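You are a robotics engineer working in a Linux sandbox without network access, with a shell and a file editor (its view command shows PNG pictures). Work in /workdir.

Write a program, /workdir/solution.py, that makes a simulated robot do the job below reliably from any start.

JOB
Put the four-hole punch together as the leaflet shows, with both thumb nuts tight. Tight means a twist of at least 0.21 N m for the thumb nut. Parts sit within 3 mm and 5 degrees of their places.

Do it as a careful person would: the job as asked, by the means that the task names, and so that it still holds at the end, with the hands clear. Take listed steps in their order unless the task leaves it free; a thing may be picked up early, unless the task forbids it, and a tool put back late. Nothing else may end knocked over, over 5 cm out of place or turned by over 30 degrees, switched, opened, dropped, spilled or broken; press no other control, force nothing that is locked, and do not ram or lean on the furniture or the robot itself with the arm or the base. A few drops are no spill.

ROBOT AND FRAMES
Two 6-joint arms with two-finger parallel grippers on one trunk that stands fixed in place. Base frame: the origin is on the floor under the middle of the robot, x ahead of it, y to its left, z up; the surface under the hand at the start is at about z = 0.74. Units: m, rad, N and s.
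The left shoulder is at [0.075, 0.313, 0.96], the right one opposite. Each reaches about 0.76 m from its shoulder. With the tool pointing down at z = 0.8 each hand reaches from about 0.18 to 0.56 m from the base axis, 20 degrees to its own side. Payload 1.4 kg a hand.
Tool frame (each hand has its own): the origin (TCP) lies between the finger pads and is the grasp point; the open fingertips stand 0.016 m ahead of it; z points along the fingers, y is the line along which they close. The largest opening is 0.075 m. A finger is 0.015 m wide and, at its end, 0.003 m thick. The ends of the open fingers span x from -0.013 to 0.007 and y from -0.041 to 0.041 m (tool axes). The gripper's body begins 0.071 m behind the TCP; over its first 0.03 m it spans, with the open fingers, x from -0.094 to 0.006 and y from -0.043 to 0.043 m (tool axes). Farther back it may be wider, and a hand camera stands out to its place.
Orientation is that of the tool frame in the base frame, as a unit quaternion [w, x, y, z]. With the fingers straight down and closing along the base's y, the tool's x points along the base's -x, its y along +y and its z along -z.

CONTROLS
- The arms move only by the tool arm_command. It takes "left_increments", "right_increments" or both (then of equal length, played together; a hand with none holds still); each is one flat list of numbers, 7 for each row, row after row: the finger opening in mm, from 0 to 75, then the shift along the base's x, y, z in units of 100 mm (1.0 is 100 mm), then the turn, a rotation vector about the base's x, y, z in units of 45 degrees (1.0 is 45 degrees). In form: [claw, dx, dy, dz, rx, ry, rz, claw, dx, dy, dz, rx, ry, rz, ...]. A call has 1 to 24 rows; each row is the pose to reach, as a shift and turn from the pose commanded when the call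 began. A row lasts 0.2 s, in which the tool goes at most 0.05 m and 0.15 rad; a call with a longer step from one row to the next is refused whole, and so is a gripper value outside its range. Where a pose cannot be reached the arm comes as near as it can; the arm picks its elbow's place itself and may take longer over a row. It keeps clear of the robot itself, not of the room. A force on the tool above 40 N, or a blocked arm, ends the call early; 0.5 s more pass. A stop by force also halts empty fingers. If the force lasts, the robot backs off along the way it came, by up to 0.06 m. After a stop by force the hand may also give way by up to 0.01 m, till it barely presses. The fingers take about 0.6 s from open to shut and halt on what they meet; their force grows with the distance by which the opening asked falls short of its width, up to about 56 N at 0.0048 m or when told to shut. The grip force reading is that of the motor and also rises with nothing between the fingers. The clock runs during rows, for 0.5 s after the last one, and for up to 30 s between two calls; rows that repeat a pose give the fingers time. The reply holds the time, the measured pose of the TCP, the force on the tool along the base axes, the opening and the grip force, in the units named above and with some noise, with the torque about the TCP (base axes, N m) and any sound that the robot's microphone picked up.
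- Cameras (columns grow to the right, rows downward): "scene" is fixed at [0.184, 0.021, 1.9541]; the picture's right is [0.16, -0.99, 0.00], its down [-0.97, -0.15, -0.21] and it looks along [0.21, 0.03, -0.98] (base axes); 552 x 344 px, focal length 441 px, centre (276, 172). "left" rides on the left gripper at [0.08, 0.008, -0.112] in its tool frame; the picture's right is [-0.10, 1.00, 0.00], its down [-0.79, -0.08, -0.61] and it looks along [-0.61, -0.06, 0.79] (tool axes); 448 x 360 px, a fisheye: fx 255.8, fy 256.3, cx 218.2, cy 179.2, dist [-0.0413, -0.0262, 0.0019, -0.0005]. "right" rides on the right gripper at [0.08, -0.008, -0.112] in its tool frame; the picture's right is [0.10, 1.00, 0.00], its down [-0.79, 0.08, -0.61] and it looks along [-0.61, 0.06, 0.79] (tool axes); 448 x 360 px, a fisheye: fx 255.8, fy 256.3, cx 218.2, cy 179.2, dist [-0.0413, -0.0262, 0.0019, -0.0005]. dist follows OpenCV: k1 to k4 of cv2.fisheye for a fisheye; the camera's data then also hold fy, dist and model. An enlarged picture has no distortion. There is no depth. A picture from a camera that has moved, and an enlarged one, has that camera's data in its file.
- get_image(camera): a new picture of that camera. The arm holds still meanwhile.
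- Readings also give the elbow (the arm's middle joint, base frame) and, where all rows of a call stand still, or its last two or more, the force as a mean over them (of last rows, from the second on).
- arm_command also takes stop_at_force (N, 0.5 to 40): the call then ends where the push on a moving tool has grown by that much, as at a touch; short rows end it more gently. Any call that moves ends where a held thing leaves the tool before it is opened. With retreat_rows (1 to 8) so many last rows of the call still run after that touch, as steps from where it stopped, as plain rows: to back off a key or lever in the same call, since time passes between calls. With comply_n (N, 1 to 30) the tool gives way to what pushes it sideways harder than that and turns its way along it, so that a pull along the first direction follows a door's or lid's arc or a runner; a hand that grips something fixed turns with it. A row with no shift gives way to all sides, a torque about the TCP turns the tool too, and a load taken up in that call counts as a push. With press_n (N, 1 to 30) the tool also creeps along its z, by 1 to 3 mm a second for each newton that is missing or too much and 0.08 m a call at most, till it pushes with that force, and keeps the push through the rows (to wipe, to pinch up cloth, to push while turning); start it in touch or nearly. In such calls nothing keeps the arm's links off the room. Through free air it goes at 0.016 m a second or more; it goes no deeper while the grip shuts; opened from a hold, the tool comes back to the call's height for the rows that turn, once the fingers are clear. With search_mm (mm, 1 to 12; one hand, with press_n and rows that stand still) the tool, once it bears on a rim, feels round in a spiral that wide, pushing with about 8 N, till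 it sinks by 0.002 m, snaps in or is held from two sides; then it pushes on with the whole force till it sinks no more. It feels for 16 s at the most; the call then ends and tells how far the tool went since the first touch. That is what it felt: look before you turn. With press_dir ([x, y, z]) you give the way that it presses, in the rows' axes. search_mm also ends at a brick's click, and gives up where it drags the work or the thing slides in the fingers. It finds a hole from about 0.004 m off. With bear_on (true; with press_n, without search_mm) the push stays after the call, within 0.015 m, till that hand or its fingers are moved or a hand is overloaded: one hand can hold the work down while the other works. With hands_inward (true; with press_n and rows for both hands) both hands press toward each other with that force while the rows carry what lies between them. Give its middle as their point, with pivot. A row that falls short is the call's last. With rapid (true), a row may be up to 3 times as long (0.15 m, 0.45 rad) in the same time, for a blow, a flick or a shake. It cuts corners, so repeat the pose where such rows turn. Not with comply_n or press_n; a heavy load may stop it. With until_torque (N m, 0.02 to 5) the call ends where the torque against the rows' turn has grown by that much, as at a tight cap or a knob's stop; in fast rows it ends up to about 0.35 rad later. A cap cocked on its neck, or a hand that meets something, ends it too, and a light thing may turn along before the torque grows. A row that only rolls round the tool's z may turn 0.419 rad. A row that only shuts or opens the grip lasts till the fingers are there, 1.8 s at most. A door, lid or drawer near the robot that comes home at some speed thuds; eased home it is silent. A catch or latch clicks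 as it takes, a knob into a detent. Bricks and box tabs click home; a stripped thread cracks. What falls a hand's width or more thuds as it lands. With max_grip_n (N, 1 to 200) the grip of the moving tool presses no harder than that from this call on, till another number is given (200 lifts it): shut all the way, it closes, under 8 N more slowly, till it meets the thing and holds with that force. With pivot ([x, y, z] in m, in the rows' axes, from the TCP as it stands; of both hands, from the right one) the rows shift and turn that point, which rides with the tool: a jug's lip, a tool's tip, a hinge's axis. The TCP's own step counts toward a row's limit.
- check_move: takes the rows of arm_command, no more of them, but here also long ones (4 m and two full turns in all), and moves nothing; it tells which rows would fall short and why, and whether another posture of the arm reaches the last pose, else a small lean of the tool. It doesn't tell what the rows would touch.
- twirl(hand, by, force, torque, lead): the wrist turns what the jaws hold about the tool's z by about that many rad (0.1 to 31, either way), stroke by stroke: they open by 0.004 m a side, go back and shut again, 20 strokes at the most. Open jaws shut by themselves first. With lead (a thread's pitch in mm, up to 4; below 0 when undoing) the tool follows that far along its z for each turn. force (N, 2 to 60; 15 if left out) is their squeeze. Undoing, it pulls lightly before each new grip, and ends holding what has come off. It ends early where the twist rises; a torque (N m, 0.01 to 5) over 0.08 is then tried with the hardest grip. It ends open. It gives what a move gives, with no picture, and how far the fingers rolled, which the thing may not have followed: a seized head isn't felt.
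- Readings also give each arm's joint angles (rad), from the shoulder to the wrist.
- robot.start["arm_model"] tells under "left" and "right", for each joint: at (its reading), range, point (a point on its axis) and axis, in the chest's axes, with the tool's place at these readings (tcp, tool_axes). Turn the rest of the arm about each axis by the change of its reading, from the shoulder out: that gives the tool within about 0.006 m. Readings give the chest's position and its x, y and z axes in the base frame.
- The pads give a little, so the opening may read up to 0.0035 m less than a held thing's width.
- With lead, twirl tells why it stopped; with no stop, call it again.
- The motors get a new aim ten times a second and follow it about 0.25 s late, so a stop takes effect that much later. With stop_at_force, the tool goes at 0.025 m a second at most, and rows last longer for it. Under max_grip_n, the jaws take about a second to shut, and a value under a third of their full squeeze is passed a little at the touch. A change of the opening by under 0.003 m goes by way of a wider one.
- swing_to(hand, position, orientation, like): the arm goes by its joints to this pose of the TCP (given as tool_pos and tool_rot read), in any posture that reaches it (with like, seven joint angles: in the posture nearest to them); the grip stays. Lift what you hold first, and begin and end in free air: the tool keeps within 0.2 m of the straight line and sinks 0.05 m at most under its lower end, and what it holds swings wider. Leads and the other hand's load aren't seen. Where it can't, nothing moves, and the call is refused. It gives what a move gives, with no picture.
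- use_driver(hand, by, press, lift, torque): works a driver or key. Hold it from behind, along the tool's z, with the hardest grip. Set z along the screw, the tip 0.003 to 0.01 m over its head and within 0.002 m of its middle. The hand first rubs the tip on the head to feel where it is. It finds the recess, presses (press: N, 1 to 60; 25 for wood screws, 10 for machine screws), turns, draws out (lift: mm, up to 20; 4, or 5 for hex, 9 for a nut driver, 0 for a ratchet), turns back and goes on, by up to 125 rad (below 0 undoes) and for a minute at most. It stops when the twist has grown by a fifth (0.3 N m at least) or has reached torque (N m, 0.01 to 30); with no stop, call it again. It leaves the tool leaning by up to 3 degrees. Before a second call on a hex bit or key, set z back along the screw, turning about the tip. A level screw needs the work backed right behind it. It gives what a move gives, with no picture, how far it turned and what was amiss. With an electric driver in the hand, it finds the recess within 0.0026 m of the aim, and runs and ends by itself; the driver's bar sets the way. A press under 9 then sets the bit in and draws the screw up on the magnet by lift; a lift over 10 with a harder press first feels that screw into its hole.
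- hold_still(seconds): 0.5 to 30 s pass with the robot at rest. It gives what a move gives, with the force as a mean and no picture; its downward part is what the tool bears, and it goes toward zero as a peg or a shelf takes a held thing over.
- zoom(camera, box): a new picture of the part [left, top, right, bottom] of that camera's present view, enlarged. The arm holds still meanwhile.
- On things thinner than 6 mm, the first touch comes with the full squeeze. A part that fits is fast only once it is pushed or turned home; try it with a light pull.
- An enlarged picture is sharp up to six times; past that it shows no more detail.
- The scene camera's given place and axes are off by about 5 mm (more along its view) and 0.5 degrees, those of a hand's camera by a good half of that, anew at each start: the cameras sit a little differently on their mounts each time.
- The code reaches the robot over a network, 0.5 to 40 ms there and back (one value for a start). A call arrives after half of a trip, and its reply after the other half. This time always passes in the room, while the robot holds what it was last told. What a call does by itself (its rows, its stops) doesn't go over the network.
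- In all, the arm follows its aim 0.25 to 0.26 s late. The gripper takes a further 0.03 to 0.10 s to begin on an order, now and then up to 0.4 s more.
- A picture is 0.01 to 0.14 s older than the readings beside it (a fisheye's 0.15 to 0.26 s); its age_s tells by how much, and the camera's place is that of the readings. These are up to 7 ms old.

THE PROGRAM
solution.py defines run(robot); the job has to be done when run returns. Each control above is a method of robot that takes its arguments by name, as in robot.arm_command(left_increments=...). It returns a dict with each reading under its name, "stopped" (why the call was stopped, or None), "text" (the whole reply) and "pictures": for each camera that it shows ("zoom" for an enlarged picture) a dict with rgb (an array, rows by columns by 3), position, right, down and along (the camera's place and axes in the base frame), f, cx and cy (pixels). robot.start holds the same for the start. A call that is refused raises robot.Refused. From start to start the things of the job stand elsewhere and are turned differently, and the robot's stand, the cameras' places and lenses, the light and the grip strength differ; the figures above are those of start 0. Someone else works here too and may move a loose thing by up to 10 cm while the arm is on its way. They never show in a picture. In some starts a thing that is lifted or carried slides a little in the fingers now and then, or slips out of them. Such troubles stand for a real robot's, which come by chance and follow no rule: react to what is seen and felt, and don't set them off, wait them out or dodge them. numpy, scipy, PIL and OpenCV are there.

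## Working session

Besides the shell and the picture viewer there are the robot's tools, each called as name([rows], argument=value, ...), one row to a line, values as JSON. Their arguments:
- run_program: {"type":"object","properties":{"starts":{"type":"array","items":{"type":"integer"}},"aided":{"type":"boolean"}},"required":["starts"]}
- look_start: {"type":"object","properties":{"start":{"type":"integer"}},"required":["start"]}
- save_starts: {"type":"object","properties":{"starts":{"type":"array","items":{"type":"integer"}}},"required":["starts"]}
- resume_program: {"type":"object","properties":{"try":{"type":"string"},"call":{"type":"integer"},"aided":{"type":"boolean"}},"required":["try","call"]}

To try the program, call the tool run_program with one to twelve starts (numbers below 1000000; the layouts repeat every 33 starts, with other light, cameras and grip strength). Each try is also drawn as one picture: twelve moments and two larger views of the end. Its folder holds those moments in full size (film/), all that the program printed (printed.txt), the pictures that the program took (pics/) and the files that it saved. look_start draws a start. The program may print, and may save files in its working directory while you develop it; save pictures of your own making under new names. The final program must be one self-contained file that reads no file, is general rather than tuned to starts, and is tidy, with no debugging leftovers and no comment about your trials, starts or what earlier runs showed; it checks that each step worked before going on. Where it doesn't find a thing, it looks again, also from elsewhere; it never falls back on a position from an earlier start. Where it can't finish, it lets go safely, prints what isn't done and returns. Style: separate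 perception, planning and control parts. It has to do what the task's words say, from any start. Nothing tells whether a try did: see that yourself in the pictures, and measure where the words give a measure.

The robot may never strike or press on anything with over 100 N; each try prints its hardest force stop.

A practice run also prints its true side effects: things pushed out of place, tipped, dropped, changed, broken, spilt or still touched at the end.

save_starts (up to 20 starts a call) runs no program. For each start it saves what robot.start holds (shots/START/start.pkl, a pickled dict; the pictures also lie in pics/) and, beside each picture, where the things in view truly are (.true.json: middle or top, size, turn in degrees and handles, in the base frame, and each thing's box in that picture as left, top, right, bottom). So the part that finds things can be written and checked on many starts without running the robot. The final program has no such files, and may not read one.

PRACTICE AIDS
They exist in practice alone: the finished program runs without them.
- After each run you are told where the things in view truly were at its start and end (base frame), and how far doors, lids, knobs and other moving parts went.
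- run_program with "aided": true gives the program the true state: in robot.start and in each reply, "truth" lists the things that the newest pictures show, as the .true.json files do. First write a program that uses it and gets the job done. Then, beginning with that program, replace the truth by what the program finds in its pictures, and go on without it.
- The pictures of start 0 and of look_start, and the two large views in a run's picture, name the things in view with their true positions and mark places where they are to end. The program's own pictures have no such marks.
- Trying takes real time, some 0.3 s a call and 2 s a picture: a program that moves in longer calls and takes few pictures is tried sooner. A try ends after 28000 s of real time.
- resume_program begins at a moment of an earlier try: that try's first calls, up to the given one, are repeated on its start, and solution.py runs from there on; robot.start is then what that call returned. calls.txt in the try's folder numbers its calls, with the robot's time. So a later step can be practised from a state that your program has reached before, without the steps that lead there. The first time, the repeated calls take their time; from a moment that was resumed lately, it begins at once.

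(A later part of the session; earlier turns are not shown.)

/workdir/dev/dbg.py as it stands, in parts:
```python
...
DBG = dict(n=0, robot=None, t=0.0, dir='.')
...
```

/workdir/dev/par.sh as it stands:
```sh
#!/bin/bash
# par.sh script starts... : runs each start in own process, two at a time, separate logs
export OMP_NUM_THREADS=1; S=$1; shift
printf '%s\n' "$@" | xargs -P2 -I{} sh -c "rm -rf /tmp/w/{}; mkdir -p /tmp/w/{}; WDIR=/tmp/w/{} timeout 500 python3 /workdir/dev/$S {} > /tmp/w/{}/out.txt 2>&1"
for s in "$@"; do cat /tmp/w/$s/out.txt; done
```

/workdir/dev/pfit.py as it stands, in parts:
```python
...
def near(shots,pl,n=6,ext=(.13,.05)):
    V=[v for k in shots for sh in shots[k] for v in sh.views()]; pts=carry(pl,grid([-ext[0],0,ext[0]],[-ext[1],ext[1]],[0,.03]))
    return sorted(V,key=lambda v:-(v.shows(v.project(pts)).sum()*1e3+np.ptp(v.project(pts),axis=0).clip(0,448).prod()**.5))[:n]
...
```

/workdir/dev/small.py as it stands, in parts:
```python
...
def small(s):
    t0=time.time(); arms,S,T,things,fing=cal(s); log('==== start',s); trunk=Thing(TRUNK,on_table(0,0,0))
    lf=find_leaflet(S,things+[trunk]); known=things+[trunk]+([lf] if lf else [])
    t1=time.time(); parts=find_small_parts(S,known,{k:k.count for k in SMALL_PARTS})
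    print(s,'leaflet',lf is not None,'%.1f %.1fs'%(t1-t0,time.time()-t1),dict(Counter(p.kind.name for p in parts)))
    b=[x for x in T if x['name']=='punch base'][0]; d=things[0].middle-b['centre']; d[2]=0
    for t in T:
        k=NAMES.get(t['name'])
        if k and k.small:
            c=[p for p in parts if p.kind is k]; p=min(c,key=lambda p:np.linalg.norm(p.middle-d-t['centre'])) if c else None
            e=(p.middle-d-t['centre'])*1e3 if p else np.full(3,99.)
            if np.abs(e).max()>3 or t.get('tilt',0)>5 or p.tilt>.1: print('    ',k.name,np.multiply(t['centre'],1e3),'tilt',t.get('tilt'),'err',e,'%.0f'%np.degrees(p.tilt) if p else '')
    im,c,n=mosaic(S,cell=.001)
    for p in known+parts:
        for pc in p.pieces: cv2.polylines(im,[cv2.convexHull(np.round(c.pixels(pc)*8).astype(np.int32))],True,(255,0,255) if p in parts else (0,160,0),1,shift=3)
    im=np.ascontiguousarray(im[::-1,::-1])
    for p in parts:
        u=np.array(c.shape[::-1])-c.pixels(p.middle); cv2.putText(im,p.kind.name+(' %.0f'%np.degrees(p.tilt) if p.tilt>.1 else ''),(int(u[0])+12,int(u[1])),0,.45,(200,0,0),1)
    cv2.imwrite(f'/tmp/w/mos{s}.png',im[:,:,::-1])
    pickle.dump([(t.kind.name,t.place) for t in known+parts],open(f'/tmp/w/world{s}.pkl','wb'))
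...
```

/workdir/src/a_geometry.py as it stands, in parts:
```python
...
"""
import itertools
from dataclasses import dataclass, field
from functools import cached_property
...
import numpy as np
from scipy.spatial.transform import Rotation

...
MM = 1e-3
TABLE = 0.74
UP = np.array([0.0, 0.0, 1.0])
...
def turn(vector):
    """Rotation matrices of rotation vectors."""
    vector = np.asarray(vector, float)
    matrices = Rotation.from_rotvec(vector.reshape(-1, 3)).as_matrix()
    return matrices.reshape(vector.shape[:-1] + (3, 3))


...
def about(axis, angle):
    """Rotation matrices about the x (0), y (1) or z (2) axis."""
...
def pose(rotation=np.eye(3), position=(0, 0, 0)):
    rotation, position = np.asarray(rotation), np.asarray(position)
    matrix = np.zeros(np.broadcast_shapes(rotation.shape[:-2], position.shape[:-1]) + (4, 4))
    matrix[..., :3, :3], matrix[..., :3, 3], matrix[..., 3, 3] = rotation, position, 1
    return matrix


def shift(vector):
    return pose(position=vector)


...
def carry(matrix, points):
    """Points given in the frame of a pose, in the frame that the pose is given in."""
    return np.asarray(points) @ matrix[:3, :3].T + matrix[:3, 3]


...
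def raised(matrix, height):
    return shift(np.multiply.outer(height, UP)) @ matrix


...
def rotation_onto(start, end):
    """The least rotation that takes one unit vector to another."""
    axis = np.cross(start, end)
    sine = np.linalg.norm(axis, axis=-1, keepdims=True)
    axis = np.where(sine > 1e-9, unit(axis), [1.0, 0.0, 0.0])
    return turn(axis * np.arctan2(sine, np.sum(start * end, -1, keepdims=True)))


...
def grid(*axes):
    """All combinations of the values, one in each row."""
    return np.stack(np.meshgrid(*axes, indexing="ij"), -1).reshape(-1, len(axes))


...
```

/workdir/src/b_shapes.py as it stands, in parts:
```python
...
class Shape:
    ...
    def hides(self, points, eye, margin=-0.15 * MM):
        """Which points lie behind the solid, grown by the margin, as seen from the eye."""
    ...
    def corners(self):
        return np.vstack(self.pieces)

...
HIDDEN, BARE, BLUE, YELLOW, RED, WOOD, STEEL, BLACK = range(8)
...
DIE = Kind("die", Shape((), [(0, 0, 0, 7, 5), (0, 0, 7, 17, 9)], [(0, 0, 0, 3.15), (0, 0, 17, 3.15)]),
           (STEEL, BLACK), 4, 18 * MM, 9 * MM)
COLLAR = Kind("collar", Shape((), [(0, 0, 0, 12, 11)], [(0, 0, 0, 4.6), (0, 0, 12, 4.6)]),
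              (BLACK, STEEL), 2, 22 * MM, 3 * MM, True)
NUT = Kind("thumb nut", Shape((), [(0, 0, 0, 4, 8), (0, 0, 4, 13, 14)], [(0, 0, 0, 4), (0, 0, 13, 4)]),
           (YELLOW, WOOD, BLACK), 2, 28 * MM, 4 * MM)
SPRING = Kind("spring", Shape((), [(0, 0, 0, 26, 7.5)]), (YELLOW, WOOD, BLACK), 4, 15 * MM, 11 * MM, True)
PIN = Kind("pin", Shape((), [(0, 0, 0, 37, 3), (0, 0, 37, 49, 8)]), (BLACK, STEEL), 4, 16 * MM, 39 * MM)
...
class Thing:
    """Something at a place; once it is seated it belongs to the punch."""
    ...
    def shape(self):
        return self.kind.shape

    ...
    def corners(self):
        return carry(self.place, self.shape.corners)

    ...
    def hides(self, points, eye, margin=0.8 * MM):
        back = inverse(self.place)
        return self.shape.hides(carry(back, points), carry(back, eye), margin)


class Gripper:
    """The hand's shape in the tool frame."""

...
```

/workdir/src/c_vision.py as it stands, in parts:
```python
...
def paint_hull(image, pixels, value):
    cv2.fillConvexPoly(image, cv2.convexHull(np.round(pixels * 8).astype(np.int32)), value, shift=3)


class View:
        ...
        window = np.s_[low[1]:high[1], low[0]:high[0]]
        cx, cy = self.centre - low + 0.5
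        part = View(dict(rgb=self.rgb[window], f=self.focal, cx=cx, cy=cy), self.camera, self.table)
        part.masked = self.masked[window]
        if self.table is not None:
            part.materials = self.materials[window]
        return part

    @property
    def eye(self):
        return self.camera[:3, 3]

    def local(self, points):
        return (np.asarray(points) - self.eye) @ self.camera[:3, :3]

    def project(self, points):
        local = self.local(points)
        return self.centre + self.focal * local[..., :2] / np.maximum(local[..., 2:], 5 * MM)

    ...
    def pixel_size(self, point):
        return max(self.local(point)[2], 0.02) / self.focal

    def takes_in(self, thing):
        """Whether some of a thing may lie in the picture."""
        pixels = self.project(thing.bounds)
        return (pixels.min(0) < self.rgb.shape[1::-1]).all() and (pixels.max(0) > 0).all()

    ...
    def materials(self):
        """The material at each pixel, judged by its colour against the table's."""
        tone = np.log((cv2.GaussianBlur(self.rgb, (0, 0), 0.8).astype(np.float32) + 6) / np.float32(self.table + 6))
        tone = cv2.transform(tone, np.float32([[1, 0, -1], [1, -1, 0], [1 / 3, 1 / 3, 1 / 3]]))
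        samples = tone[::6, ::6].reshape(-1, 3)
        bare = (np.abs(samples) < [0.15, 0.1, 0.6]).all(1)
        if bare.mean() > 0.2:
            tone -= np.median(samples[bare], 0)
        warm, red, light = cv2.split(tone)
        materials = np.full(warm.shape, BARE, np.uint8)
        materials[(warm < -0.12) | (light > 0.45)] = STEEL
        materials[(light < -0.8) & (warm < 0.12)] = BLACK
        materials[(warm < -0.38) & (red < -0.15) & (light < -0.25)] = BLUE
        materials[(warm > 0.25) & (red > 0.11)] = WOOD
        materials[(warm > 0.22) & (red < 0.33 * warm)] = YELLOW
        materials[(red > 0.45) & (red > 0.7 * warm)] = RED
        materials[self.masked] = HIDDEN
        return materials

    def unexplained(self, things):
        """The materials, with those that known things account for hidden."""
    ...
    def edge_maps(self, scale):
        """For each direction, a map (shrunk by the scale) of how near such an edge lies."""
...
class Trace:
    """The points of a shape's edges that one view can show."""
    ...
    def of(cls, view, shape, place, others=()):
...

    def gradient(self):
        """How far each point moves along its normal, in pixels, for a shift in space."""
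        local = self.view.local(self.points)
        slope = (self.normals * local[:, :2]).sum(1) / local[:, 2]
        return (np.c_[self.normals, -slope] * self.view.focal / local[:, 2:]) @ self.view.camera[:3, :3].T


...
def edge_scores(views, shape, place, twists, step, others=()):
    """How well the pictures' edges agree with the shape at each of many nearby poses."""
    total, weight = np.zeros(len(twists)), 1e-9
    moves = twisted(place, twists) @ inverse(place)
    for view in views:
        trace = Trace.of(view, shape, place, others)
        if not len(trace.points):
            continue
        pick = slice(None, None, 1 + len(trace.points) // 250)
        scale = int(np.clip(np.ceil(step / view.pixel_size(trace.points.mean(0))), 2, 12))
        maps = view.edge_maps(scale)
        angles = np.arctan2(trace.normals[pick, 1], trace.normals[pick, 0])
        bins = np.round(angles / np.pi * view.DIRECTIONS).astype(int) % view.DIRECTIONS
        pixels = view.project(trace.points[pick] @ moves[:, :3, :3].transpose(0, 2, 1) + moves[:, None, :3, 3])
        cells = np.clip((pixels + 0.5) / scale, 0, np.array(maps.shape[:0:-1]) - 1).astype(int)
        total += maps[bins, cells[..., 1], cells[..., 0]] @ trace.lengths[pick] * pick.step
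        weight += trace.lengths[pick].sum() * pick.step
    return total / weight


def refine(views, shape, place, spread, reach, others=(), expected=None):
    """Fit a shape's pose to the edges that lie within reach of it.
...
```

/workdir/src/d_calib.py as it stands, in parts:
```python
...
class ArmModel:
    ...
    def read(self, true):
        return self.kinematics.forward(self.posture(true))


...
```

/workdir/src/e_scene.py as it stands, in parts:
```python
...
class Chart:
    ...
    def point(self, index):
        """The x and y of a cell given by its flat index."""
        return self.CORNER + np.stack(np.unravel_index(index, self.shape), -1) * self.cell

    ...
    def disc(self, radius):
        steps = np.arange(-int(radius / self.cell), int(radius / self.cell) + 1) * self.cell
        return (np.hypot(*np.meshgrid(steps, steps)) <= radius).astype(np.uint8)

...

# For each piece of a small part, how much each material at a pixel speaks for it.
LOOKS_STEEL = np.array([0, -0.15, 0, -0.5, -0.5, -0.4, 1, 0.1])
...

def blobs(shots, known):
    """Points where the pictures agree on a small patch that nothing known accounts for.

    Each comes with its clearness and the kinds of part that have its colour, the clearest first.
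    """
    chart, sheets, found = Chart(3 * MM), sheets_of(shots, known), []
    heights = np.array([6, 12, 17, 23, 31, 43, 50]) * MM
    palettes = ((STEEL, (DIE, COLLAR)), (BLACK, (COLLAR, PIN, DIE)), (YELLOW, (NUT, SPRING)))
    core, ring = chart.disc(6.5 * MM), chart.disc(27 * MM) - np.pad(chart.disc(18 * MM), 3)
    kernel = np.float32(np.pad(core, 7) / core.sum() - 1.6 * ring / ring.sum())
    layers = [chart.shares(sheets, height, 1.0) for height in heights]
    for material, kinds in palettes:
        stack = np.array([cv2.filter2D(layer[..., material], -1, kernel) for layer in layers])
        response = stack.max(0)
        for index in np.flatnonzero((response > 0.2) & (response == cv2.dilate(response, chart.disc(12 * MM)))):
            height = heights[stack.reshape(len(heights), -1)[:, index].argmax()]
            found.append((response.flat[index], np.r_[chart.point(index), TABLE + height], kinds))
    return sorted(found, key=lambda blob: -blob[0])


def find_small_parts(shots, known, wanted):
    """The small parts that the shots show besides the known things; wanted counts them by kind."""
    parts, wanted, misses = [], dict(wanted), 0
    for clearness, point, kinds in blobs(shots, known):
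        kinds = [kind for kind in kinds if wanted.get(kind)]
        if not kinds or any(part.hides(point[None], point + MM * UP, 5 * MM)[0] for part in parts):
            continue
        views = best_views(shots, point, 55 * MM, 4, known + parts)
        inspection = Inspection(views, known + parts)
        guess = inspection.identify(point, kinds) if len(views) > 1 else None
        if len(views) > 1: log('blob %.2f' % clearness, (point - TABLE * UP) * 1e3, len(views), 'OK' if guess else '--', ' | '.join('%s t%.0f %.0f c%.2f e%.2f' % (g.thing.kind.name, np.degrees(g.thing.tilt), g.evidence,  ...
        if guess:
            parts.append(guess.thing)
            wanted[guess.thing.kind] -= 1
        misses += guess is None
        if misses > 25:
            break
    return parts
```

```bash
cd /workdir && python3 - <<'EOF'
p='src/a_geometry.py'; s=open(p).read()
s=s.replace("import itertools\n","import copy\nimport itertools\n").replace("from scipy.spatial.transform","from scipy import ndimage\nfrom scipy.spatial.transform")
open(p,'w').write(s)

p='src/c_vision.py'; s=open(p).read()
s=s.replace('''    def gradient(self):
        """How far each point moves''','''    def thinned(self, most):
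        step = 1 + len(self.points) // most
        return Trace(self.view, self.points[::step], self.pixels[::step], self.normals[::step],
                     self.lengths[::step] * step)

    def support(self, pixels, tolerance):
        """The length of edge that the picture bears out, for each of many places of the points."""
        scale = int(np.clip(np.ceil(tolerance / self.view.pixel_size(self.points.mean(0))), 2, 12))
        maps = self.view.edge_maps(scale)
        angles = np.arctan2(self.normals[:, 1], self.normals[:, 0])
        bins = np.round(angles / np.pi * len(maps)).astype(int) % len(maps)
        cells = np.clip((pixels + 0.5) / scale, 0, np.array(maps.shape[:0:-1]) - 1).astype(int)
        return maps[bins, cells[..., 1], cells[..., 0]] @ self.lengths

    def gradient(self):
        """How far each point moves''')
old=s[s.index("        trace = Trace.of(view, shape, place, others)\n        if not len(trace.points):"):s.index("    return total / weight")]
s=s.replace(old,'''        trace = Trace.of(view, shape, place, others).thinned(250)
        if len(trace.points):
            points = trace.points @ moves[:, :3, :3].transpose(0, 2, 1) + moves[:, None, :3, 3]
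            total += trace.support(view.project(points), step)
            weight += trace.lengths.sum()
''')
s=s.replace('''    @property
    def eye(self):''','''    def nudged(self, pixels):
        """The view with all that it projects moved by so many pixels."""
        view = copy.copy(self)
        view.centre = self.centre + pixels
        return view

    @property
    def eye(self):''')
s=s.replace("materials[(warm < -0.12) | (light > 0.45)] = STEEL","materials[(warm < -0.1) | (light > 0.45)] = STEEL")
open(p,'w').write(s)

p='src/e_scene.py'; s=open(p).read()
old=s[s.index('# For each piece of a small part'):s.index('def blobs')]
new='''# How much each material at a pixel speaks for a piece of a small part; bright steel mirrors what is near.
LOOKS_MIRROR = np.array([0, 0, 0, -0.1, -0.1, -0.05, 0.6, 0])
LOOKS_STEEL = np.array([0, -0.1, 0, -0.5, -0.5, -0.3, 1, 0.1])
LOOKS_BLACK = np.array([0, -0.8, 0.4, -1, -1, -1, 0.4, 1])
LOOKS_BRASS = np.array([0, -1, -1, 1, -1, -0.3, -0.7, -0.3])
LOOKS_WIRE = np.array([0, -0.3, -0.5, 1, -0.5, 0, -0.3, 0])
LOOKS = {DIE: (LOOKS_MIRROR, LOOKS_STEEL), COLLAR: (LOOKS_BLACK,), NUT: (LOOKS_BRASS, LOOKS_BRASS),
         SPRING: (LOOKS_WIRE,), PIN: (LOOKS_MIRROR, LOOKS_BLACK)}


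def tipped_axes(kind):
    """Directions in which the axis of a small part can point when it leans or lies."""
    tilts = {PIN: (30, 45, 60, 75, 97, 120), DIE: (22, 90, 110), NUT: (20, 125)}.get(kind, (22, 90))
    axes = []
    for tilt in np.radians(tilts):
        count = round((36 if kind is PIN else 14) * np.sin(tilt))
        axes += [about(2, yaw) @ about(1, tilt) @ UP for yaw in np.arange(count) * 2 * np.pi / count]
    return axes


@dataclass
class Guess:
    """A small part that may be there, the evidence for it, and by how many pixels each view disagrees."""

    thing: Thing
    evidence: float
    colour: float
    edges: float
    nudges: list

    def passes(self, limits):
        least_colour, least_edges = limits[self.thing.kind]
        return self.colour > least_colour and self.edges > least_edges


class Inspection:
    """Weighs what a few views show at one spot against the known kinds of small part."""

    STEP = 1.2 * MM
    OFFSETS = grid(*[np.arange(-8, 9)] * 2)
    PLAUSIBLE = {DIE: (0.0, 0.45), COLLAR: (0.35, 0.42), NUT: (0.45, 0.42), SPRING: (0.3, 0.25), PIN: (0.18, 0.42)}
    CLEAR = {DIE: (0.25, 0.55), COLLAR: (0.55, 0.6), NUT: (0.7, 0.6), SPRING: (0.55, 0.5), PIN: (0.3, 0.55)}

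    def __init__(self, views, others):
        self.views = views
        self.others = [other for other in others if any(view.takes_in(other) for view in views)]
        self.materials = [view.unexplained(self.others) for view in views]

    def maps(self, view, materials, thing):
        """For each offset across a view: the area of fitting colour and the length of fitting edge.

        Beside each stands the most that it could be; all are in millimetres.
        """
        size = view.pixel_size(thing.middle)
        step, pieces = self.STEP / size, thing.pieces
        corner = view.project(thing.middle) - 32 * step
        canvas = np.zeros((65, 65), np.uint8)
        for index in np.argsort([-np.linalg.norm(piece.mean(0) - view.eye) for piece in pieces]):
            paint_hull(canvas, (view.project(pieces[index]) - corner) / step, int(index) + 1)
        rows, columns = np.nonzero(cv2.erode(canvas, np.ones((2, 2), np.uint8)))
        looks = np.array(LOOKS[thing.kind])[canvas[rows, columns] - 1] * (self.STEP / MM) ** 2
        moves = self.OFFSETS[:, None] * step
        pixels = np.float32(corner + (np.c_[columns, rows] - 0.5) * step) + np.float32(moves)
        seen = cv2.remap(materials, pixels, None, cv2.INTER_NEAREST, borderValue=HIDDEN)
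        trace = Trace.of(view, thing.shape, thing.place, self.others).thinned(120)
        edges = trace.support(trace.pixels + moves, self.STEP) if len(trace.points) else 0 * moves[:, 0, 0]
        return np.stack(np.broadcast_arrays(looks[np.arange(len(rows)), seen].sum(1), looks.max(1).sum(),
                                            edges * size / MM, trace.lengths.sum() * size / MM), -1)

    def weigh(self, thing, shifts):
        """The best of some shifts for a thing; each view may be off by a little."""
        weight = 1.0 if thing.kind is SPRING else 4.0
        lowest = thing.corners[:, 2].min() + shifts[:, 2] - TABLE
        total = -1500 * np.maximum(lowest, 0) - 50000 * np.maximum(-lowest - 1.5 * MM, 0)
        choices = []
        for view, materials in zip(self.views, self.materials):
            maps = self.maps(view, materials, thing)
            step = self.STEP / view.pixel_size(thing.middle)
            moves = (view.project(thing.middle + shifts) - view.project(thing.middle)) / step
            nudges = self.OFFSETS - moves[:, None]
            scores = maps @ [1, 0, weight, -0.33 * weight] - 12 * np.square(nudges).sum(2)
            total += scores.max(1) / len(self.views)
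            choices.append((maps[scores.argmax(1)], nudges[np.arange(len(shifts)), scores.argmax(1)] * step))
        best = total.argmax()
        colour, area, edges, length = sum(maps[best] for maps, _ in choices) + 1e-9
        return Guess(Thing(thing.kind, shift(shifts[best]) @ thing.place), total[best], colour / area, edges / length,
                     [nudges[best] for _, nudges in choices])

    def polish(self, guess, tilt):
        """Fit a guess to the edges; the tilt is how freely its axis may turn."""
        thing = guess.thing
        views = [view.nudged(nudge) for view, nudge in zip(self.views, guess.nudges)]
        fit = refine(views, thing.shape, thing.place, [tilt] * 3 + [0.002, 0.002, 0.001], 1.5 * MM, self.others)
        return self.weigh(Thing(thing.kind, fit.place), np.zeros((1, 3)))

    def with_axis(self, kind, axis, point):
        """The best guess for a part that rests with its bulk near a point; None if that is too high or low."""
        bottom, top = kind.shape.cylinders[-1, 2:4]
        place = pose(rotation_onto(UP, axis), point) @ shift([0, 0, -(bottom + top) / 2])
        clear = carry(place, kind.shape.corners)[:, 2].min() - TABLE
        if -12 * MM < clear < 17 * MM:
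            steps = np.arange(-3, 4) * 2 * MM
            return self.weigh(Thing(kind, raised(place, -clear)), grid(steps, steps, np.arange(3) * 2.5 * MM))

    def propped(self, thing):
        """Whether a part that leans has something to lean on."""
        if abs(thing.place[2, 2]) < 0.35:
            return True
        points = thing.corners
        return any(other.hides(points, points + 1e-6, 4 * MM).any() for other in self.others)

    def identify(self, point, kinds):
        """The most likely small part near a point; None if nothing fits."""
        standing = [self.with_axis(kind, axis, point) for kind in kinds
                    for axis in ([UP] if kind.reversible else [UP, -UP])]
        guesses = [self.polish(guess, 0.01) for guess in standing if guess]
        best = max(guesses, key=lambda guess: guess.evidence, default=None)
        if not best or (best.edges > 0.25 and not best.passes(self.CLEAR)):
            tipped = [self.with_axis(kind, axis, point) for kind in kinds for axis in tipped_axes(kind)]
            for guess in sorted(filter(None, tipped), key=lambda guess: -guess.evidence)[:4]:
                guess = self.polish(self.polish(guess, 0.15), 0.15)
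                guess.evidence -= 15 if self.propped(guess.thing) else 150
                guesses.append(guess)
        self.ranking = sorted(guesses, key=lambda guess: -guess.evidence)  #DBG
        best = max(guesses, key=lambda guess: guess.evidence, default=None)
        return best if best and best.passes(self.PLAUSIBLE) else None


'''
s=s.replace(old,new)
s=s.replace("response = stack.max(0)\n","response = stack.max(0) * inside\n")
s=s.replace("    for material, kinds in palettes:\n","""    bare = np.uint8(np.isin(layers[0].argmax(2), (BARE, WOOD)))
    inside = cv2.erode(cv2.morphologyEx(bare, cv2.MORPH_CLOSE, chart.disc(60 * MM)), chart.disc(6 * MM), borderValue=0)
    for material, kinds in palettes:
""")
open(p,'w').write(s)
EOF
dev/par.sh small.py 0 2 7 10 11 16 17 18;  for s in 0 2 7 10 16 17 18; do echo == $s; grep blob /tmp/w/$s/log.txt | awk '$5>0.42' | cut -c17- | grep -vE "OK (thumb nut t0|spring t0|collar t0|pin t0)" | sed 's/thumb nut/nut/g' | cut -c6-130; done
```

```text
0 leaflet True 4.0 3.4s {}
     die [292. 477. 748.] tilt 0 err [99. 99. 99.] 
     spring [594. 162. 753.] tilt 0 err [99. 99. 99.] 
     pin [ 560. -395.  750.] tilt 73 err [99. 99. 99.] 
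     die [304. 423. 748.] tilt 0 err [99. 99. 99.] 
     spring [526. 507. 753.] tilt 0 err [99. 99. 99.] 
     pin [ 491. -465.  764.] tilt 0 err [99. 99. 99.] 
     die [387. 388. 754.] tilt 0 err [99. 99. 99.] 
     spring [477. 348. 753.] tilt 0 err [99. 99. 99.] 
     pin [ 482. -279.  755.] tilt 57 err [99. 99. 99.] 
     die [590. 120. 748.] tilt 0 err [99. 99. 99.] 
     spring [643. 116. 753.] tilt 0 err [99. 99. 99.] 
     pin [ 662. -398.  764.] tilt 180 err [99. 99. 99.] 
     collar [387. 497. 746.] tilt 0 err [99. 99. 99.] 
     collar [690. 508. 746.] tilt 0 err [99. 99. 99.] 
2 leaflet True 4.6 3.3s {}
     die [297. 164. 748.] tilt 0 err [99. 99. 99.] 
     spring [400. 413. 753.] tilt 0 err [99. 99. 99.] 
     pin [ 676. -468.  764.] tilt 0 err [99. 99. 99.] 
     die [327. 107. 748.] tilt 0 err [99. 99. 99.] 
     spring [368. 299. 759.] tilt 0 err [99. 99. 99.] 
     pin [ 238. -393.  764.] tilt 0 err [99. 99. 99.] 
     die [251. -31. 748.] tilt 0 err [99. 99. 99.] 
     spring [691. 322. 753.] tilt 0 err [99. 99. 99.] 
     pin [ 538. -197.  764.] tilt 0 err [99. 99. 99.] 
     die [401. 342. 749.] tilt 90 err [99. 99. 99.] 
     spring [306.  58. 753.] tilt 0 err [99. 99. 99.] 
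     pin [ 646. -368.  764.] tilt 0 err [99. 99. 99.] 
     collar [356. 421. 746.] tilt 0 err [99. 99. 99.] 
     collar [590. 238. 746.] tilt 0 err [99. 99. 99.] 
7 leaflet True 5.5 3.2s {}
     die [595. 223. 748.] tilt 0 err [99. 99. 99.] 
     spring [511. 542. 753.] tilt 0 err [99. 99. 99.] 
     pin [ 762. -244.  764.] tilt 0 err [99. 99. 99.] 
     die [616.  51. 748.] tilt 0 err [99. 99. 99.] 
     spring [369. 151. 753.] tilt 0 err [99. 99. 99.] 
     pin [ 717. -323.  764.] tilt 0 err [99. 99. 99.] 
     die [651. 466. 748.] tilt 0 err [99. 99. 99.] 
     spring [388. 381. 759.] tilt 0 err [99. 99. 99.] 
     pin [ 660. -336.  764.] tilt 0 err [99. 99. 99.] 
     die [401. 552. 748.] tilt 0 err [99. 99. 99.] 
     spring [503. 347. 753.] tilt 0 err [99. 99. 99.] 
     pin [ 399. -399.  770.] tilt 0 err [99. 99. 99.] 
     collar [306. 378. 746.] tilt 0 err [99. 99. 99.] 
     collar [305. 115. 746.] tilt 0 err [99. 99. 99.] 
10 leaflet True 4.6 3.6s {}
     die [235. 100. 748.] tilt 0 err [99. 99. 99.] 
     spring [368. 481. 753.] tilt 0 err [99. 99. 99.] 
     pin [498. -38. 764.] tilt 0 err [99. 99. 99.] 
     die [621. 384. 748.] tilt 0 err [99. 99. 99.] 
     spring [205. 456. 753.] tilt 0 err [99. 99. 99.] 
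     pin [ 579. -323.  764.] tilt 0 err [99. 99. 99.] 
     die [361. 411. 754.] tilt 0 err [99. 99. 99.] 
     spring [567. 355. 753.] tilt 0 err [99. 99. 99.] 
     pin [ 228. -414.  764.] tilt 0 err [99. 99. 99.] 
     die [529.   8. 748.] tilt 0 err [99. 99. 99.] 
     spring [450.  82. 753.] tilt 0 err [99. 99. 99.] 
     pin [ 275. -404.  764.] tilt 180 err [99. 99. 99.] 
     collar [411. 514. 746.] tilt 0 err [99. 99. 99.] 
     collar [328. 533. 746.] tilt 0 err [99. 99. 99.] 
11 leaflet True 4.5 3.4s {}
     die [674. 256. 748.] tilt 0 err [99. 99. 99.] 
     spring [324. 286. 753.] tilt 0 err [99. 99. 99.] 
     pin [ 741. -444.  764.] tilt 0 err [99. 99. 99.] 
     die [373. -92. 748.] tilt 0 err [99. 99. 99.] 
     spring [704. 154. 753.] tilt 0 err [99. 99. 99.] 
     pin [ 356. -187.  764.] tilt 0 err [99. 99. 99.] 
     die [314.  21. 748.] tilt 0 err [99. 99. 99.] 
     pin [ 669. -392.  764.] tilt 0 err [99. 99. 99.] 
     die [292. -51. 748.] tilt 0 err [99. 99. 99.] 
     spring [406. 144. 753.] tilt 0 err [99. 99. 99.] 
     pin [ 484. -613.  764.] tilt 0 err [99. 99. 99.] 
     collar [326. 151. 746.] tilt 0 err [99. 99. 99.] 
     collar [581. 323. 746.] tilt 0 err [99. 99. 99.] 
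     spring [743. 132. 753.] tilt 0 err [99. 99. 99.] 
16 leaflet True 3.8 3.2s {}
     die [337. 167. 750.] tilt 99 err [99. 99. 99.] 
     spring [201. -94. 753.] tilt 0 err [99. 99. 99.] 
     pin [ 249. -439.  764.] tilt 0 err [99. 99. 99.] 
     die [604.  83. 748.] tilt 0 err [99. 99. 99.] 
     spring [270. -76. 753.] tilt 0 err [99. 99. 99.] 
     pin [ 460. -351.  764.] tilt 0 err [99. 99. 99.] 
     die [337. 212. 748.] tilt 0 err [99. 99. 99.] 
     spring [563.  27. 753.] tilt 0 err [99. 99. 99.] 
     pin [ 638. -629.  764.] tilt 0 err [99. 99. 99.] 
     die [367. -88. 748.] tilt 0 err [99. 99. 99.] 
     spring [ 537. -110.  753.] tilt 0 err [99. 99. 99.] 
     pin [ 294. -657.  770.] tilt 0 err [99. 99. 99.] 
     collar [439. 223. 746.] tilt 0 err [99. 99. 99.] 
     collar [185. 100. 746.] tilt 0 err [99. 99. 99.] 
17 leaflet True 4.3 3.3s {}
     die [612. 347. 748.] tilt 0 err [99. 99. 99.] 
     spring [483. 345. 753.] tilt 0 err [99. 99. 99.] 
     pin [ 352. -377.  770.] tilt 0 err [99. 99. 99.] 
     die [319. 535. 748.] tilt 0 err [99. 99. 99.] 
     spring [485. 557. 753.] tilt 0 err [99. 99. 99.] 
     pin [ 477. -324.  770.] tilt 0 err [99. 99. 99.] 
     die [458.  95. 748.] tilt 0 err [99. 99. 99.] 
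     spring [597. 134. 753.] tilt 0 err [99. 99. 99.] 
     pin [ 316. -436.  764.] tilt 0 err [99. 99. 99.] 
     die [605.  94. 748.] tilt 0 err [99. 99. 99.] 
     spring [319. 483. 753.] tilt 0 err [99. 99. 99.] 
     pin [ 550. -404.  764.] tilt 0 err [99. 99. 99.] 
     collar [785. 346. 746.] tilt 0 err [99. 99. 99.] 
     collar [713. 364. 746.] tilt 0 err [99. 99. 99.] 
18 leaflet True 4.0 3.2s {}
     die [658. -41. 748.] tilt 0 err [99. 99. 99.] 
     spring [548. 135. 753.] tilt 0 err [99. 99. 99.] 
     pin [ 629. -433.  764.] tilt 0 err [99. 99. 99.] 
     die [520. 445. 748.] tilt 0 err [99. 99. 99.] 
     spring [476. 250. 747.] tilt 90 err [99. 99. 99.] 
     pin [ 650. -106.  764.] tilt 0 err [99. 99. 99.] 
     die [441. 450. 748.] tilt 0 err [99. 99. 99.] 
     spring [629. 106. 753.] tilt 0 err [99. 99. 99.] 
     pin [ 566. -210.  764.] tilt 0 err [99. 99. 99.] 
     die [455. 359. 754.] tilt 0 err [99. 99. 99.] 
     spring [416. 398. 753.] tilt 0 err [99. 99. 99.] 
     pin [ 640. -189.  764.] tilt 0 err [99. 99. 99.] 
     collar [617. 328. 750.] tilt 23 err [99. 99. 99.] 
     collar [625.  55. 746.] tilt 0 err [99. 99. 99.] 
== 0
== 2
== 7
== 10
== 16
== 17
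== 18
```

```bash
cd /workdir && python3 - <<'EOF'
p='src/e_scene.py'; s=open(p).read()
s=s.replace("response = stack.max(0) * inside\n","response = stack.max(0)\n")
a=s.index("    bare = np.uint8(np.isin(layers[0]"); b=s.index("    for material, kinds in palettes:")
s=s[:a]+s[b:]
s=s.replace("misses > 25","misses > 40")
open(p,'w').write(s)
p='dev/small.py'; s=open(p).read()
s=s.replace("np.abs(e).max()>3","np.abs(e).max()>4")
open(p,'w').write(s)
EOF
dev/par.sh small.py 0 2 7 10 11 16 17 18 | head -50;  for s in 0 2 7 10 16 17 18; do echo == $s; grep blob /tmp/w/$s/log.txt | awk '$5>0.42' | cut -c17- | grep -vE "OK (thumb nut t0|spring t0|collar t0|pin t0)" | grep -vE "\-\- [a-z ]+t[0-9]+ \S+ \S+ e0\.[012]"| sed 's/thumb nut/nut/g' | cut -c6-130; done | head -70
```

```text
0 leaflet True 4.0 112.7s {'pin': 3, 'collar': 2, 'thumb nut': 2, 'spring': 4, 'die': 4}
     die [292. 477. 748.] tilt 0 err [ 11.1 -53.    0.2] 0
     pin [ 560. -395.  750.] tilt 73 err [ 0.5 -0.7 -1.8] 76
     pin [ 482. -279.  755.] tilt 57 err [  78.5 -116.7   -6.8] 76
     spring [643. 116. 753.] tilt 0 err [-4.8  2.9  2. ] 0
     pin [ 662. -398.  764.] tilt 180 err [ 0.3 -0.2  0.2] 180
     collar [690. 508. 746.] tilt 0 err [-4.   0.7  0.4] 0
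2 leaflet True 4.3 28.4s {'collar': 2, 'thumb nut': 2, 'spring': 4, 'pin': 4, 'die': 3}
     spring [400. 413. 753.] tilt 0 err [-5.2  0.5  0.4] 0
     spring [368. 299. 759.] tilt 0 err [-4.1 -1.8 -3. ] 0
     die [401. 342. 749.] tilt 90 err [-107.8 -176.8   -0.5] 0
     collar [356. 421. 746.] tilt 0 err [-6.2  0.4  1.2] 0
7 leaflet True 3.1 85.5s {'collar': 2, 'spring': 4, 'thumb nut': 2, 'pin': 3, 'die': 4}
     pin [ 762. -244.  764.] tilt 0 err [-5.6 -0.   0.3] 0
     die [651. 466. 748.] tilt 0 err [ -56.5 -243.     0.2] 0
     pin [ 399. -399.  770.] tilt 0 err [260.1  62.3  -5.4] 0
10 leaflet True 3.6 35.2s {'collar': 2, 'thumb nut': 2, 'spring': 4, 'pin': 4, 'die': 4}
     pin [ 275. -404.  764.] tilt 180 err [-0.5  0.2  1.1] 180
11 leaflet True 3.8 24.7s {'collar': 2, 'thumb nut': 2, 'die': 4, 'pin': 4, 'spring': 4}
     pin [ 741. -444.  764.] tilt 0 err [16.4 -7.   0.4] 45
     collar [581. 323. 746.] tilt 0 err [ 2.3  4.  -0.3] 0
16 leaflet True 2.2 15.1s {'collar': 2, 'thumb nut': 2, 'die': 4, 'spring': 4, 'pin': 4}
     die [337. 167. 750.] tilt 99 err [ 2.  44.2 -1.6] 0
     spring [ 537. -110.  753.] tilt 0 err [-2.4 -0.8  4.2] 0
17 leaflet True 3.2 59.4s {'collar': 2, 'thumb nut': 2, 'spring': 4, 'pin': 3, 'die': 4}
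     pin [ 477. -324.  770.] tilt 0 err [ 70.  -81.5  -6. ] 0
18 leaflet True 2.2 27.0s {'thumb nut': 2, 'collar': 2, 'die': 3, 'spring': 3, 'pin': 4}
     spring [476. 250. 747.] tilt 90 err [  73.4 -112.3    5.7] 0
     die [455. 359. 754.] tilt 0 err [-13.8  94.4  -5.4] 0
     collar [617. 328. 750.] tilt 23 err [-0.9  2.4 -0.5] 24
== 0
0.84 [ 661. -401.    6.] 4 OK pin t180 340 c0.44 e0.62 | die t180 117 c0.03 e0.51 | collar t0 55 c0.06 e0.40
0.75 [304. 421.  17.] 4 OK die t0 350 c0.62 e0.56 | die t180 236 c0.55 e0.45
0.75 [385. 385.  23.] 4 OK die t0 221 c0.48 e0.51 | die t9 210 c0.47 e0.50 | die t8 209 c0.48 e0.49
0.65 [589. 121.  17.] 4 OK die t0 252 c0.43 e0.52 | die t180 164 c0.33 e0.43 | die t9 100 c0.45 e0.52
0.65 [ 484. -266.   31.] 4 -- pin t57 224 c0.58 e0.33 | pin t60 210 c0.56 e0.26 | pin t62 206 c0.56 e0.26
0.59 [337. 298.   6.] 4 OK die t0 26 c0.01 e0.47 | pin t97 24 c0.08 e0.36 | pin t76 20 c0.09 e0.33
0.54 [ 559. -380.   23.] 4 OK pin t76 232 c0.45 e0.46 | pin t77 227 c0.44 e0.47 | pin t74 227 c0.46 e0.46
0.50 [574. 295.  12.] 4 -- pin t72 25 c0.13 e0.30 | pin t75 24 c0.11 e0.33 | pin t72 21 c0.13 e0.28
== 2
0.81 [ 361. -389.   12.] 4 OK nut t16 549 c0.66 e0.51 | nut t15 540 c0.66 e0.49 | nut t0 500 c0.61 e0.45
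0.68 [250. -32.  17.] 4 OK die t0 351 c0.62 e0.63 | die t180 277 c0.53 e0.53
0.64 [325. 106.  12.] 4 OK die t0 268 c0.59 e0.51 | die t180 193 c0.48 e0.46 | die t7 107 c0.60 e0.50
0.59 [292. 166.  12.] 4 OK die t0 311 c0.56 e0.59 | die t180 242 c0.49 e0.49
0.58 [397. 346.  17.] 4 -- die t86 106 c0.36 e0.36 | die t0 100 c0.36 e0.30 | die t106 81 c0.35 e0.32
0.49 [856. 397.  43.] 3 -- 
0.47 [ 184. -347.   31.] 4 -- 
0.47 [ 856. -449.   50.] 3 -- 
0.46 [856. 382.  43.] 3 -- 
0.45 [ 856. -221.   43.] 4 -- 
0.44 [ 793. -167.   31.] 4 -- 
== 7
0.73 [ 421. -311.   12.] 4 OK nut t22 662 c0.85 e0.43 | nut t20 656 c0.85 e0.41 | nut t0 564 c0.77 e0.36
0.69 [595. 220.  17.] 4 OK die t0 265 c0.54 e0.54 | die t180 164 c0.46 e0.40 | die t14 109 c0.53 e0.50
0.67 [ 397. -407.   50.] 4 -- pin t0 150 c0.34 e0.40 | pin t27 94 c0.33 e0.34 | pin t26 89 c0.35 e0.32
0.62 [403. 544.  23.] 4 OK die t0 286 c0.51 e0.56
0.59 [616.  46.  12.] 4 OK die t0 324 c0.46 e0.59 | die t180 192 c0.40 e0.43
0.56 [445. 286.   6.] 4 OK die t0 40 c0.01 e0.50 | die t23 7 c0.01 e0.42 | die t30 4 c0.01 e0.47
== 10
0.75 [ 277. -401.    6.] 4 OK pin t180 261 c0.55 e0.51 | pin t97 113 c0.43 e0.30 | die t180 110 c0.07 e0.48
0.75 [361. 415.  23.] 4 OK die t0 251 c0.50 e0.51 | die t9 239 c0.51 e0.51 | die t13 236 c0.52 e0.51
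0.70 [235. 103.  17.] 4 OK die t0 301 c0.58 e0.53 | die t180 237 c0.41 e0.53 | die t10 136 c0.57 e0.52
0.68 [616. 388.  17.] 4 OK die t0 262 c0.45 e0.55 | die t180 172 c0.32 e0.45
0.64 [529.  10.  17.] 4 OK die t0 139 c0.18 e0.49 | die t180 103 c0.08 e0.48 | die t7 -9 c0.19 e0.51
== 16
0.73 [367. -83.  17.] 4 OK die t0 296 c0.58 e0.55 | die t180 203 c0.48 e0.46 | die t4 151 c0.61 e0.55
0.62 [604.  88.  12.] 4 OK die t0 288 c0.49 e0.53 | die t180 173 c0.38 e0.42 | die t11 132 c0.51 e0.53
0.62 [337. 214.  12.] 4 OK die t0 320 c0.61 e0.54 | die t180 249 c0.53 e0.48 | die t16 166 c0.57 e0.54
0.60 [340. 175.  12.] 4 -- die t109 114 c0.36 e0.38 | die t95 109 c0.36 e0.36 | die t0 104 c0.32 e0.32
0.48 [ 808. -137.   50.] 4 -- 
0.48 [ 856. -248.   31.] 4 -- 
0.47 [ 820. -143.   43.] 4 -- 
0.46 [ 124. -446.    6.] 2 OK die t0 0 c0.00 e1.00 | die t180 0 c0.00 e1.00 | die t92 -34 c0.01 e0.07
== 17
0.73 [319. 535.  17.] 4 OK die t0 346 c0.66 e0.60 | die t180 255 c0.56 e0.50
0.72 [457.  97.  17.] 4 OK die t0 329 c0.58 e0.58 | die t180 247 c0.49 e0.50
0.70 [610. 346.  17.] 4 OK die t0 215 c0.45 e0.46 | die t180 122 c0.33 e0.38 | die t2 65 c0.45 e0.46
0.69 [607.  94.  12.] 4 OK die t0 333 c0.50 e0.61 | die t180 191 c0.45 e0.42
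0.54 [ 475. -329.   50.] 4 -- pin t0 117 c0.10 e0.53 | pin t26 19 c0.17 e0.35 | pin t27 17 c0.16 e0.34
0.45 [679. 250.  31.] 4 -- pin t82 63 c-0.00 e0.46 | pin t80 53 c-0.00 e0.46 | pin t62 -39 c0.00 e0.30
0.45 [415. 295.   6.] 4 -- pin t79 15 c0.09 e0.33 | pin t79 11 c0.10 e0.28 | pin t78 4 c0.09 e0.27
== 18
0.83 [616. 331.  12.] 4 OK collar t24 455 c0.73 e0.65 | collar t23 452 c0.72 e0.65 | collar t23 451 c0.70 e0.66
0.82 [520. 448.  17.] 4 OK die t0 290 c0.60 e0.55 | die t180 196 c0.54 e0.44 | collar t0 -13 c-0.17 e0.47
0.82 [ 445. -410.   12.] 4 OK nut t4 692 c0.92 e0.51 | nut t4 691 c0.92 e0.51 | nut t0 681 c0.87 e0.51
0.79 [439. 454.  17.] 4 OK die t0 318 c0.62 e0.56 | die t180 227 c0.57 e0.45
0.78 [454. 361.  23.] 4 -- die t0 149 c0.42 e0.38 | die t6 146 c0.44 e0.40 | die t8 143 c0.43 e0.40
0.70 [658. -41.  12.] 4 OK die t0 274 c0.45 e0.52 | die t180 173 c0.35 e0.42 | die t4 129 c0.45 e0.54
0.59 [481. 190.  50.] 4 -- 
0.44 [535. 187.  43.] 4 -- grep: warning: stray \ before -
grep: warning: stray \ before -
grep: warning: stray \ before -
grep: warning: stray \ before -
grep: warning: stray \ before -
grep: warning: stray \ before -
grep: warning: stray \ before -
```

```bash
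cd /workdir && python3 - <<'EOF'
p='src/e_scene.py'; s=open(p).read()
a=s.index("    def passes(self, limits):"); b=s.index("class Inspection:")
s=s[:a]+'''    @property
    def plausible(self):
        return self.evidence > 85 and self.edges > (0.17 if self.thing.kind is SPRING else 0.3)

    @property
    def clear(self):
        return self.evidence > CLEAR_EVIDENCE[self.thing.kind] and self.edges > 0.5


'''+s[b:]
a=s.index("    PLAUSIBLE = {"); b=s.index("\n    def __init__(self, views, others)")
s=s[:a]+s[b:]
s=s.replace("PIN: (LOOKS_MIRROR, LOOKS_BLACK)}\n","PIN: (LOOKS_MIRROR, LOOKS_BLACK)}\nCLEAR_EVIDENCE = {DIE: 220, COLLAR: 450, NUT: 700, SPRING: 250, PIN: 200}\n")
s=s.replace("not best.passes(self.CLEAR)","not best.clear").replace("best.passes(self.PLAUSIBLE)","best.plausible")
s=s.replace("PIN: (30, 45, 60, 75, 97, 120)","PIN: (30, 45, 58, 70, 82, 110)")
s=s.replace("if not best or (best.edges > 0.25 and not best.clear):","if best and best.edges > 0.15 and best.evidence > -20 and not best.clear:")
s=s.replace("if not kinds or any(part.hides(point[None], point + MM * UP, 5 * MM)[0] for part in parts):","if not kinds or any(part.contains(point[None], 5 * MM)[0] for part in parts) or any(\n                thing.contains(point[None], 0)[0] for thing in known):")
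s=s.replace('''        points = thing.corners
        return any(other.hides(points, points + 1e-6, 4 * MM).any() for other in self.others)''','''        return any(other.contains(thing.corners, 4 * MM).any() for other in self.others)''')
s=s.replace("        if -12 * MM < clear < 17 * MM:","        if abs(axis[2]) > 0.99 or -10 * MM < clear < 15 * MM:")
open(p,'w').write(s)
p='src/b_shapes.py'; s=open(p).read()
s=s.replace('''        return self.shape.hides(carry(back, points), carry(back, eye), margin)
''','''        return self.shape.hides(carry(back, points), carry(back, eye), margin)

    def contains(self, points, margin):
        return self.hides(points, points + 1e-6, margin)
''')
open(p,'w').write(s)
EOF
dev/par.sh small.py 0 2 7 10 11 16 17 18 | head -50
```

```text
0 leaflet True 2.9 30.7s {'pin': 4, 'collar': 2, 'thumb nut': 2, 'spring': 4, 'die': 4}
     pin [ 560. -395.  750.] tilt 73 err [-0.  -2.  -1.6] 76
     pin [ 482. -279.  755.] tilt 57 err [ 1.2 -1.1  0.2] 58
     spring [643. 116. 753.] tilt 0 err [-4.8  2.9  2. ] 0
     pin [ 662. -398.  764.] tilt 180 err [ 0.3 -0.2  0.2] 180
     collar [690. 508. 746.] tilt 0 err [-4.   0.7  0.4] 0
2 leaflet True 2.9 12.4s {'collar': 2, 'thumb nut': 2, 'spring': 4, 'pin': 4, 'die': 4}
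     spring [400. 413. 753.] tilt 0 err [-5.2  0.5  0.4] 0
     spring [368. 299. 759.] tilt 0 err [-4.1 -1.8 -3. ] 0
     die [401. 342. 749.] tilt 90 err [-2.4  2.7  0.1] 86
     collar [356. 421. 746.] tilt 0 err [-6.2  0.4  1.2] 0
7 leaflet True 2.2 10.7s {'collar': 2, 'spring': 4, 'thumb nut': 2, 'pin': 4, 'die': 4}
     pin [ 762. -244.  764.] tilt 0 err [-5.6 -0.   0.3] 0
10 leaflet True 2.7 10.7s {'collar': 2, 'thumb nut': 2, 'spring': 4, 'pin': 4, 'die': 4}
     pin [ 275. -404.  764.] tilt 180 err [-0.5  0.2  1.1] 180
11 leaflet True 2.4 6.9s {'collar': 2, 'thumb nut': 2, 'die': 4, 'pin': 4, 'spring': 4}
     collar [581. 323. 746.] tilt 0 err [ 2.3  4.  -0.3] 0
16 leaflet True 1.8 11.4s {'collar': 2, 'thumb nut': 2, 'die': 4, 'spring': 4, 'pin': 4}
     die [337. 167. 750.] tilt 99 err [ 0.2 -1.6  1. ] 109
     spring [ 537. -110.  753.] tilt 0 err [-2.4 -0.8  4.2] 0
17 leaflet True 1.9 14.0s {'collar': 2, 'thumb nut': 2, 'spring': 4, 'pin': 4, 'die': 4}
18 leaflet True 2.2 16.6s {'thumb nut': 2, 'collar': 2, 'die': 4, 'spring': 4, 'pin': 4}
     spring [476. 250. 747.] tilt 90 err [1.7 2.9 0.6] 88
     collar [617. 328. 750.] tilt 23 err [-0.9  2.4 -0.5] 24
```

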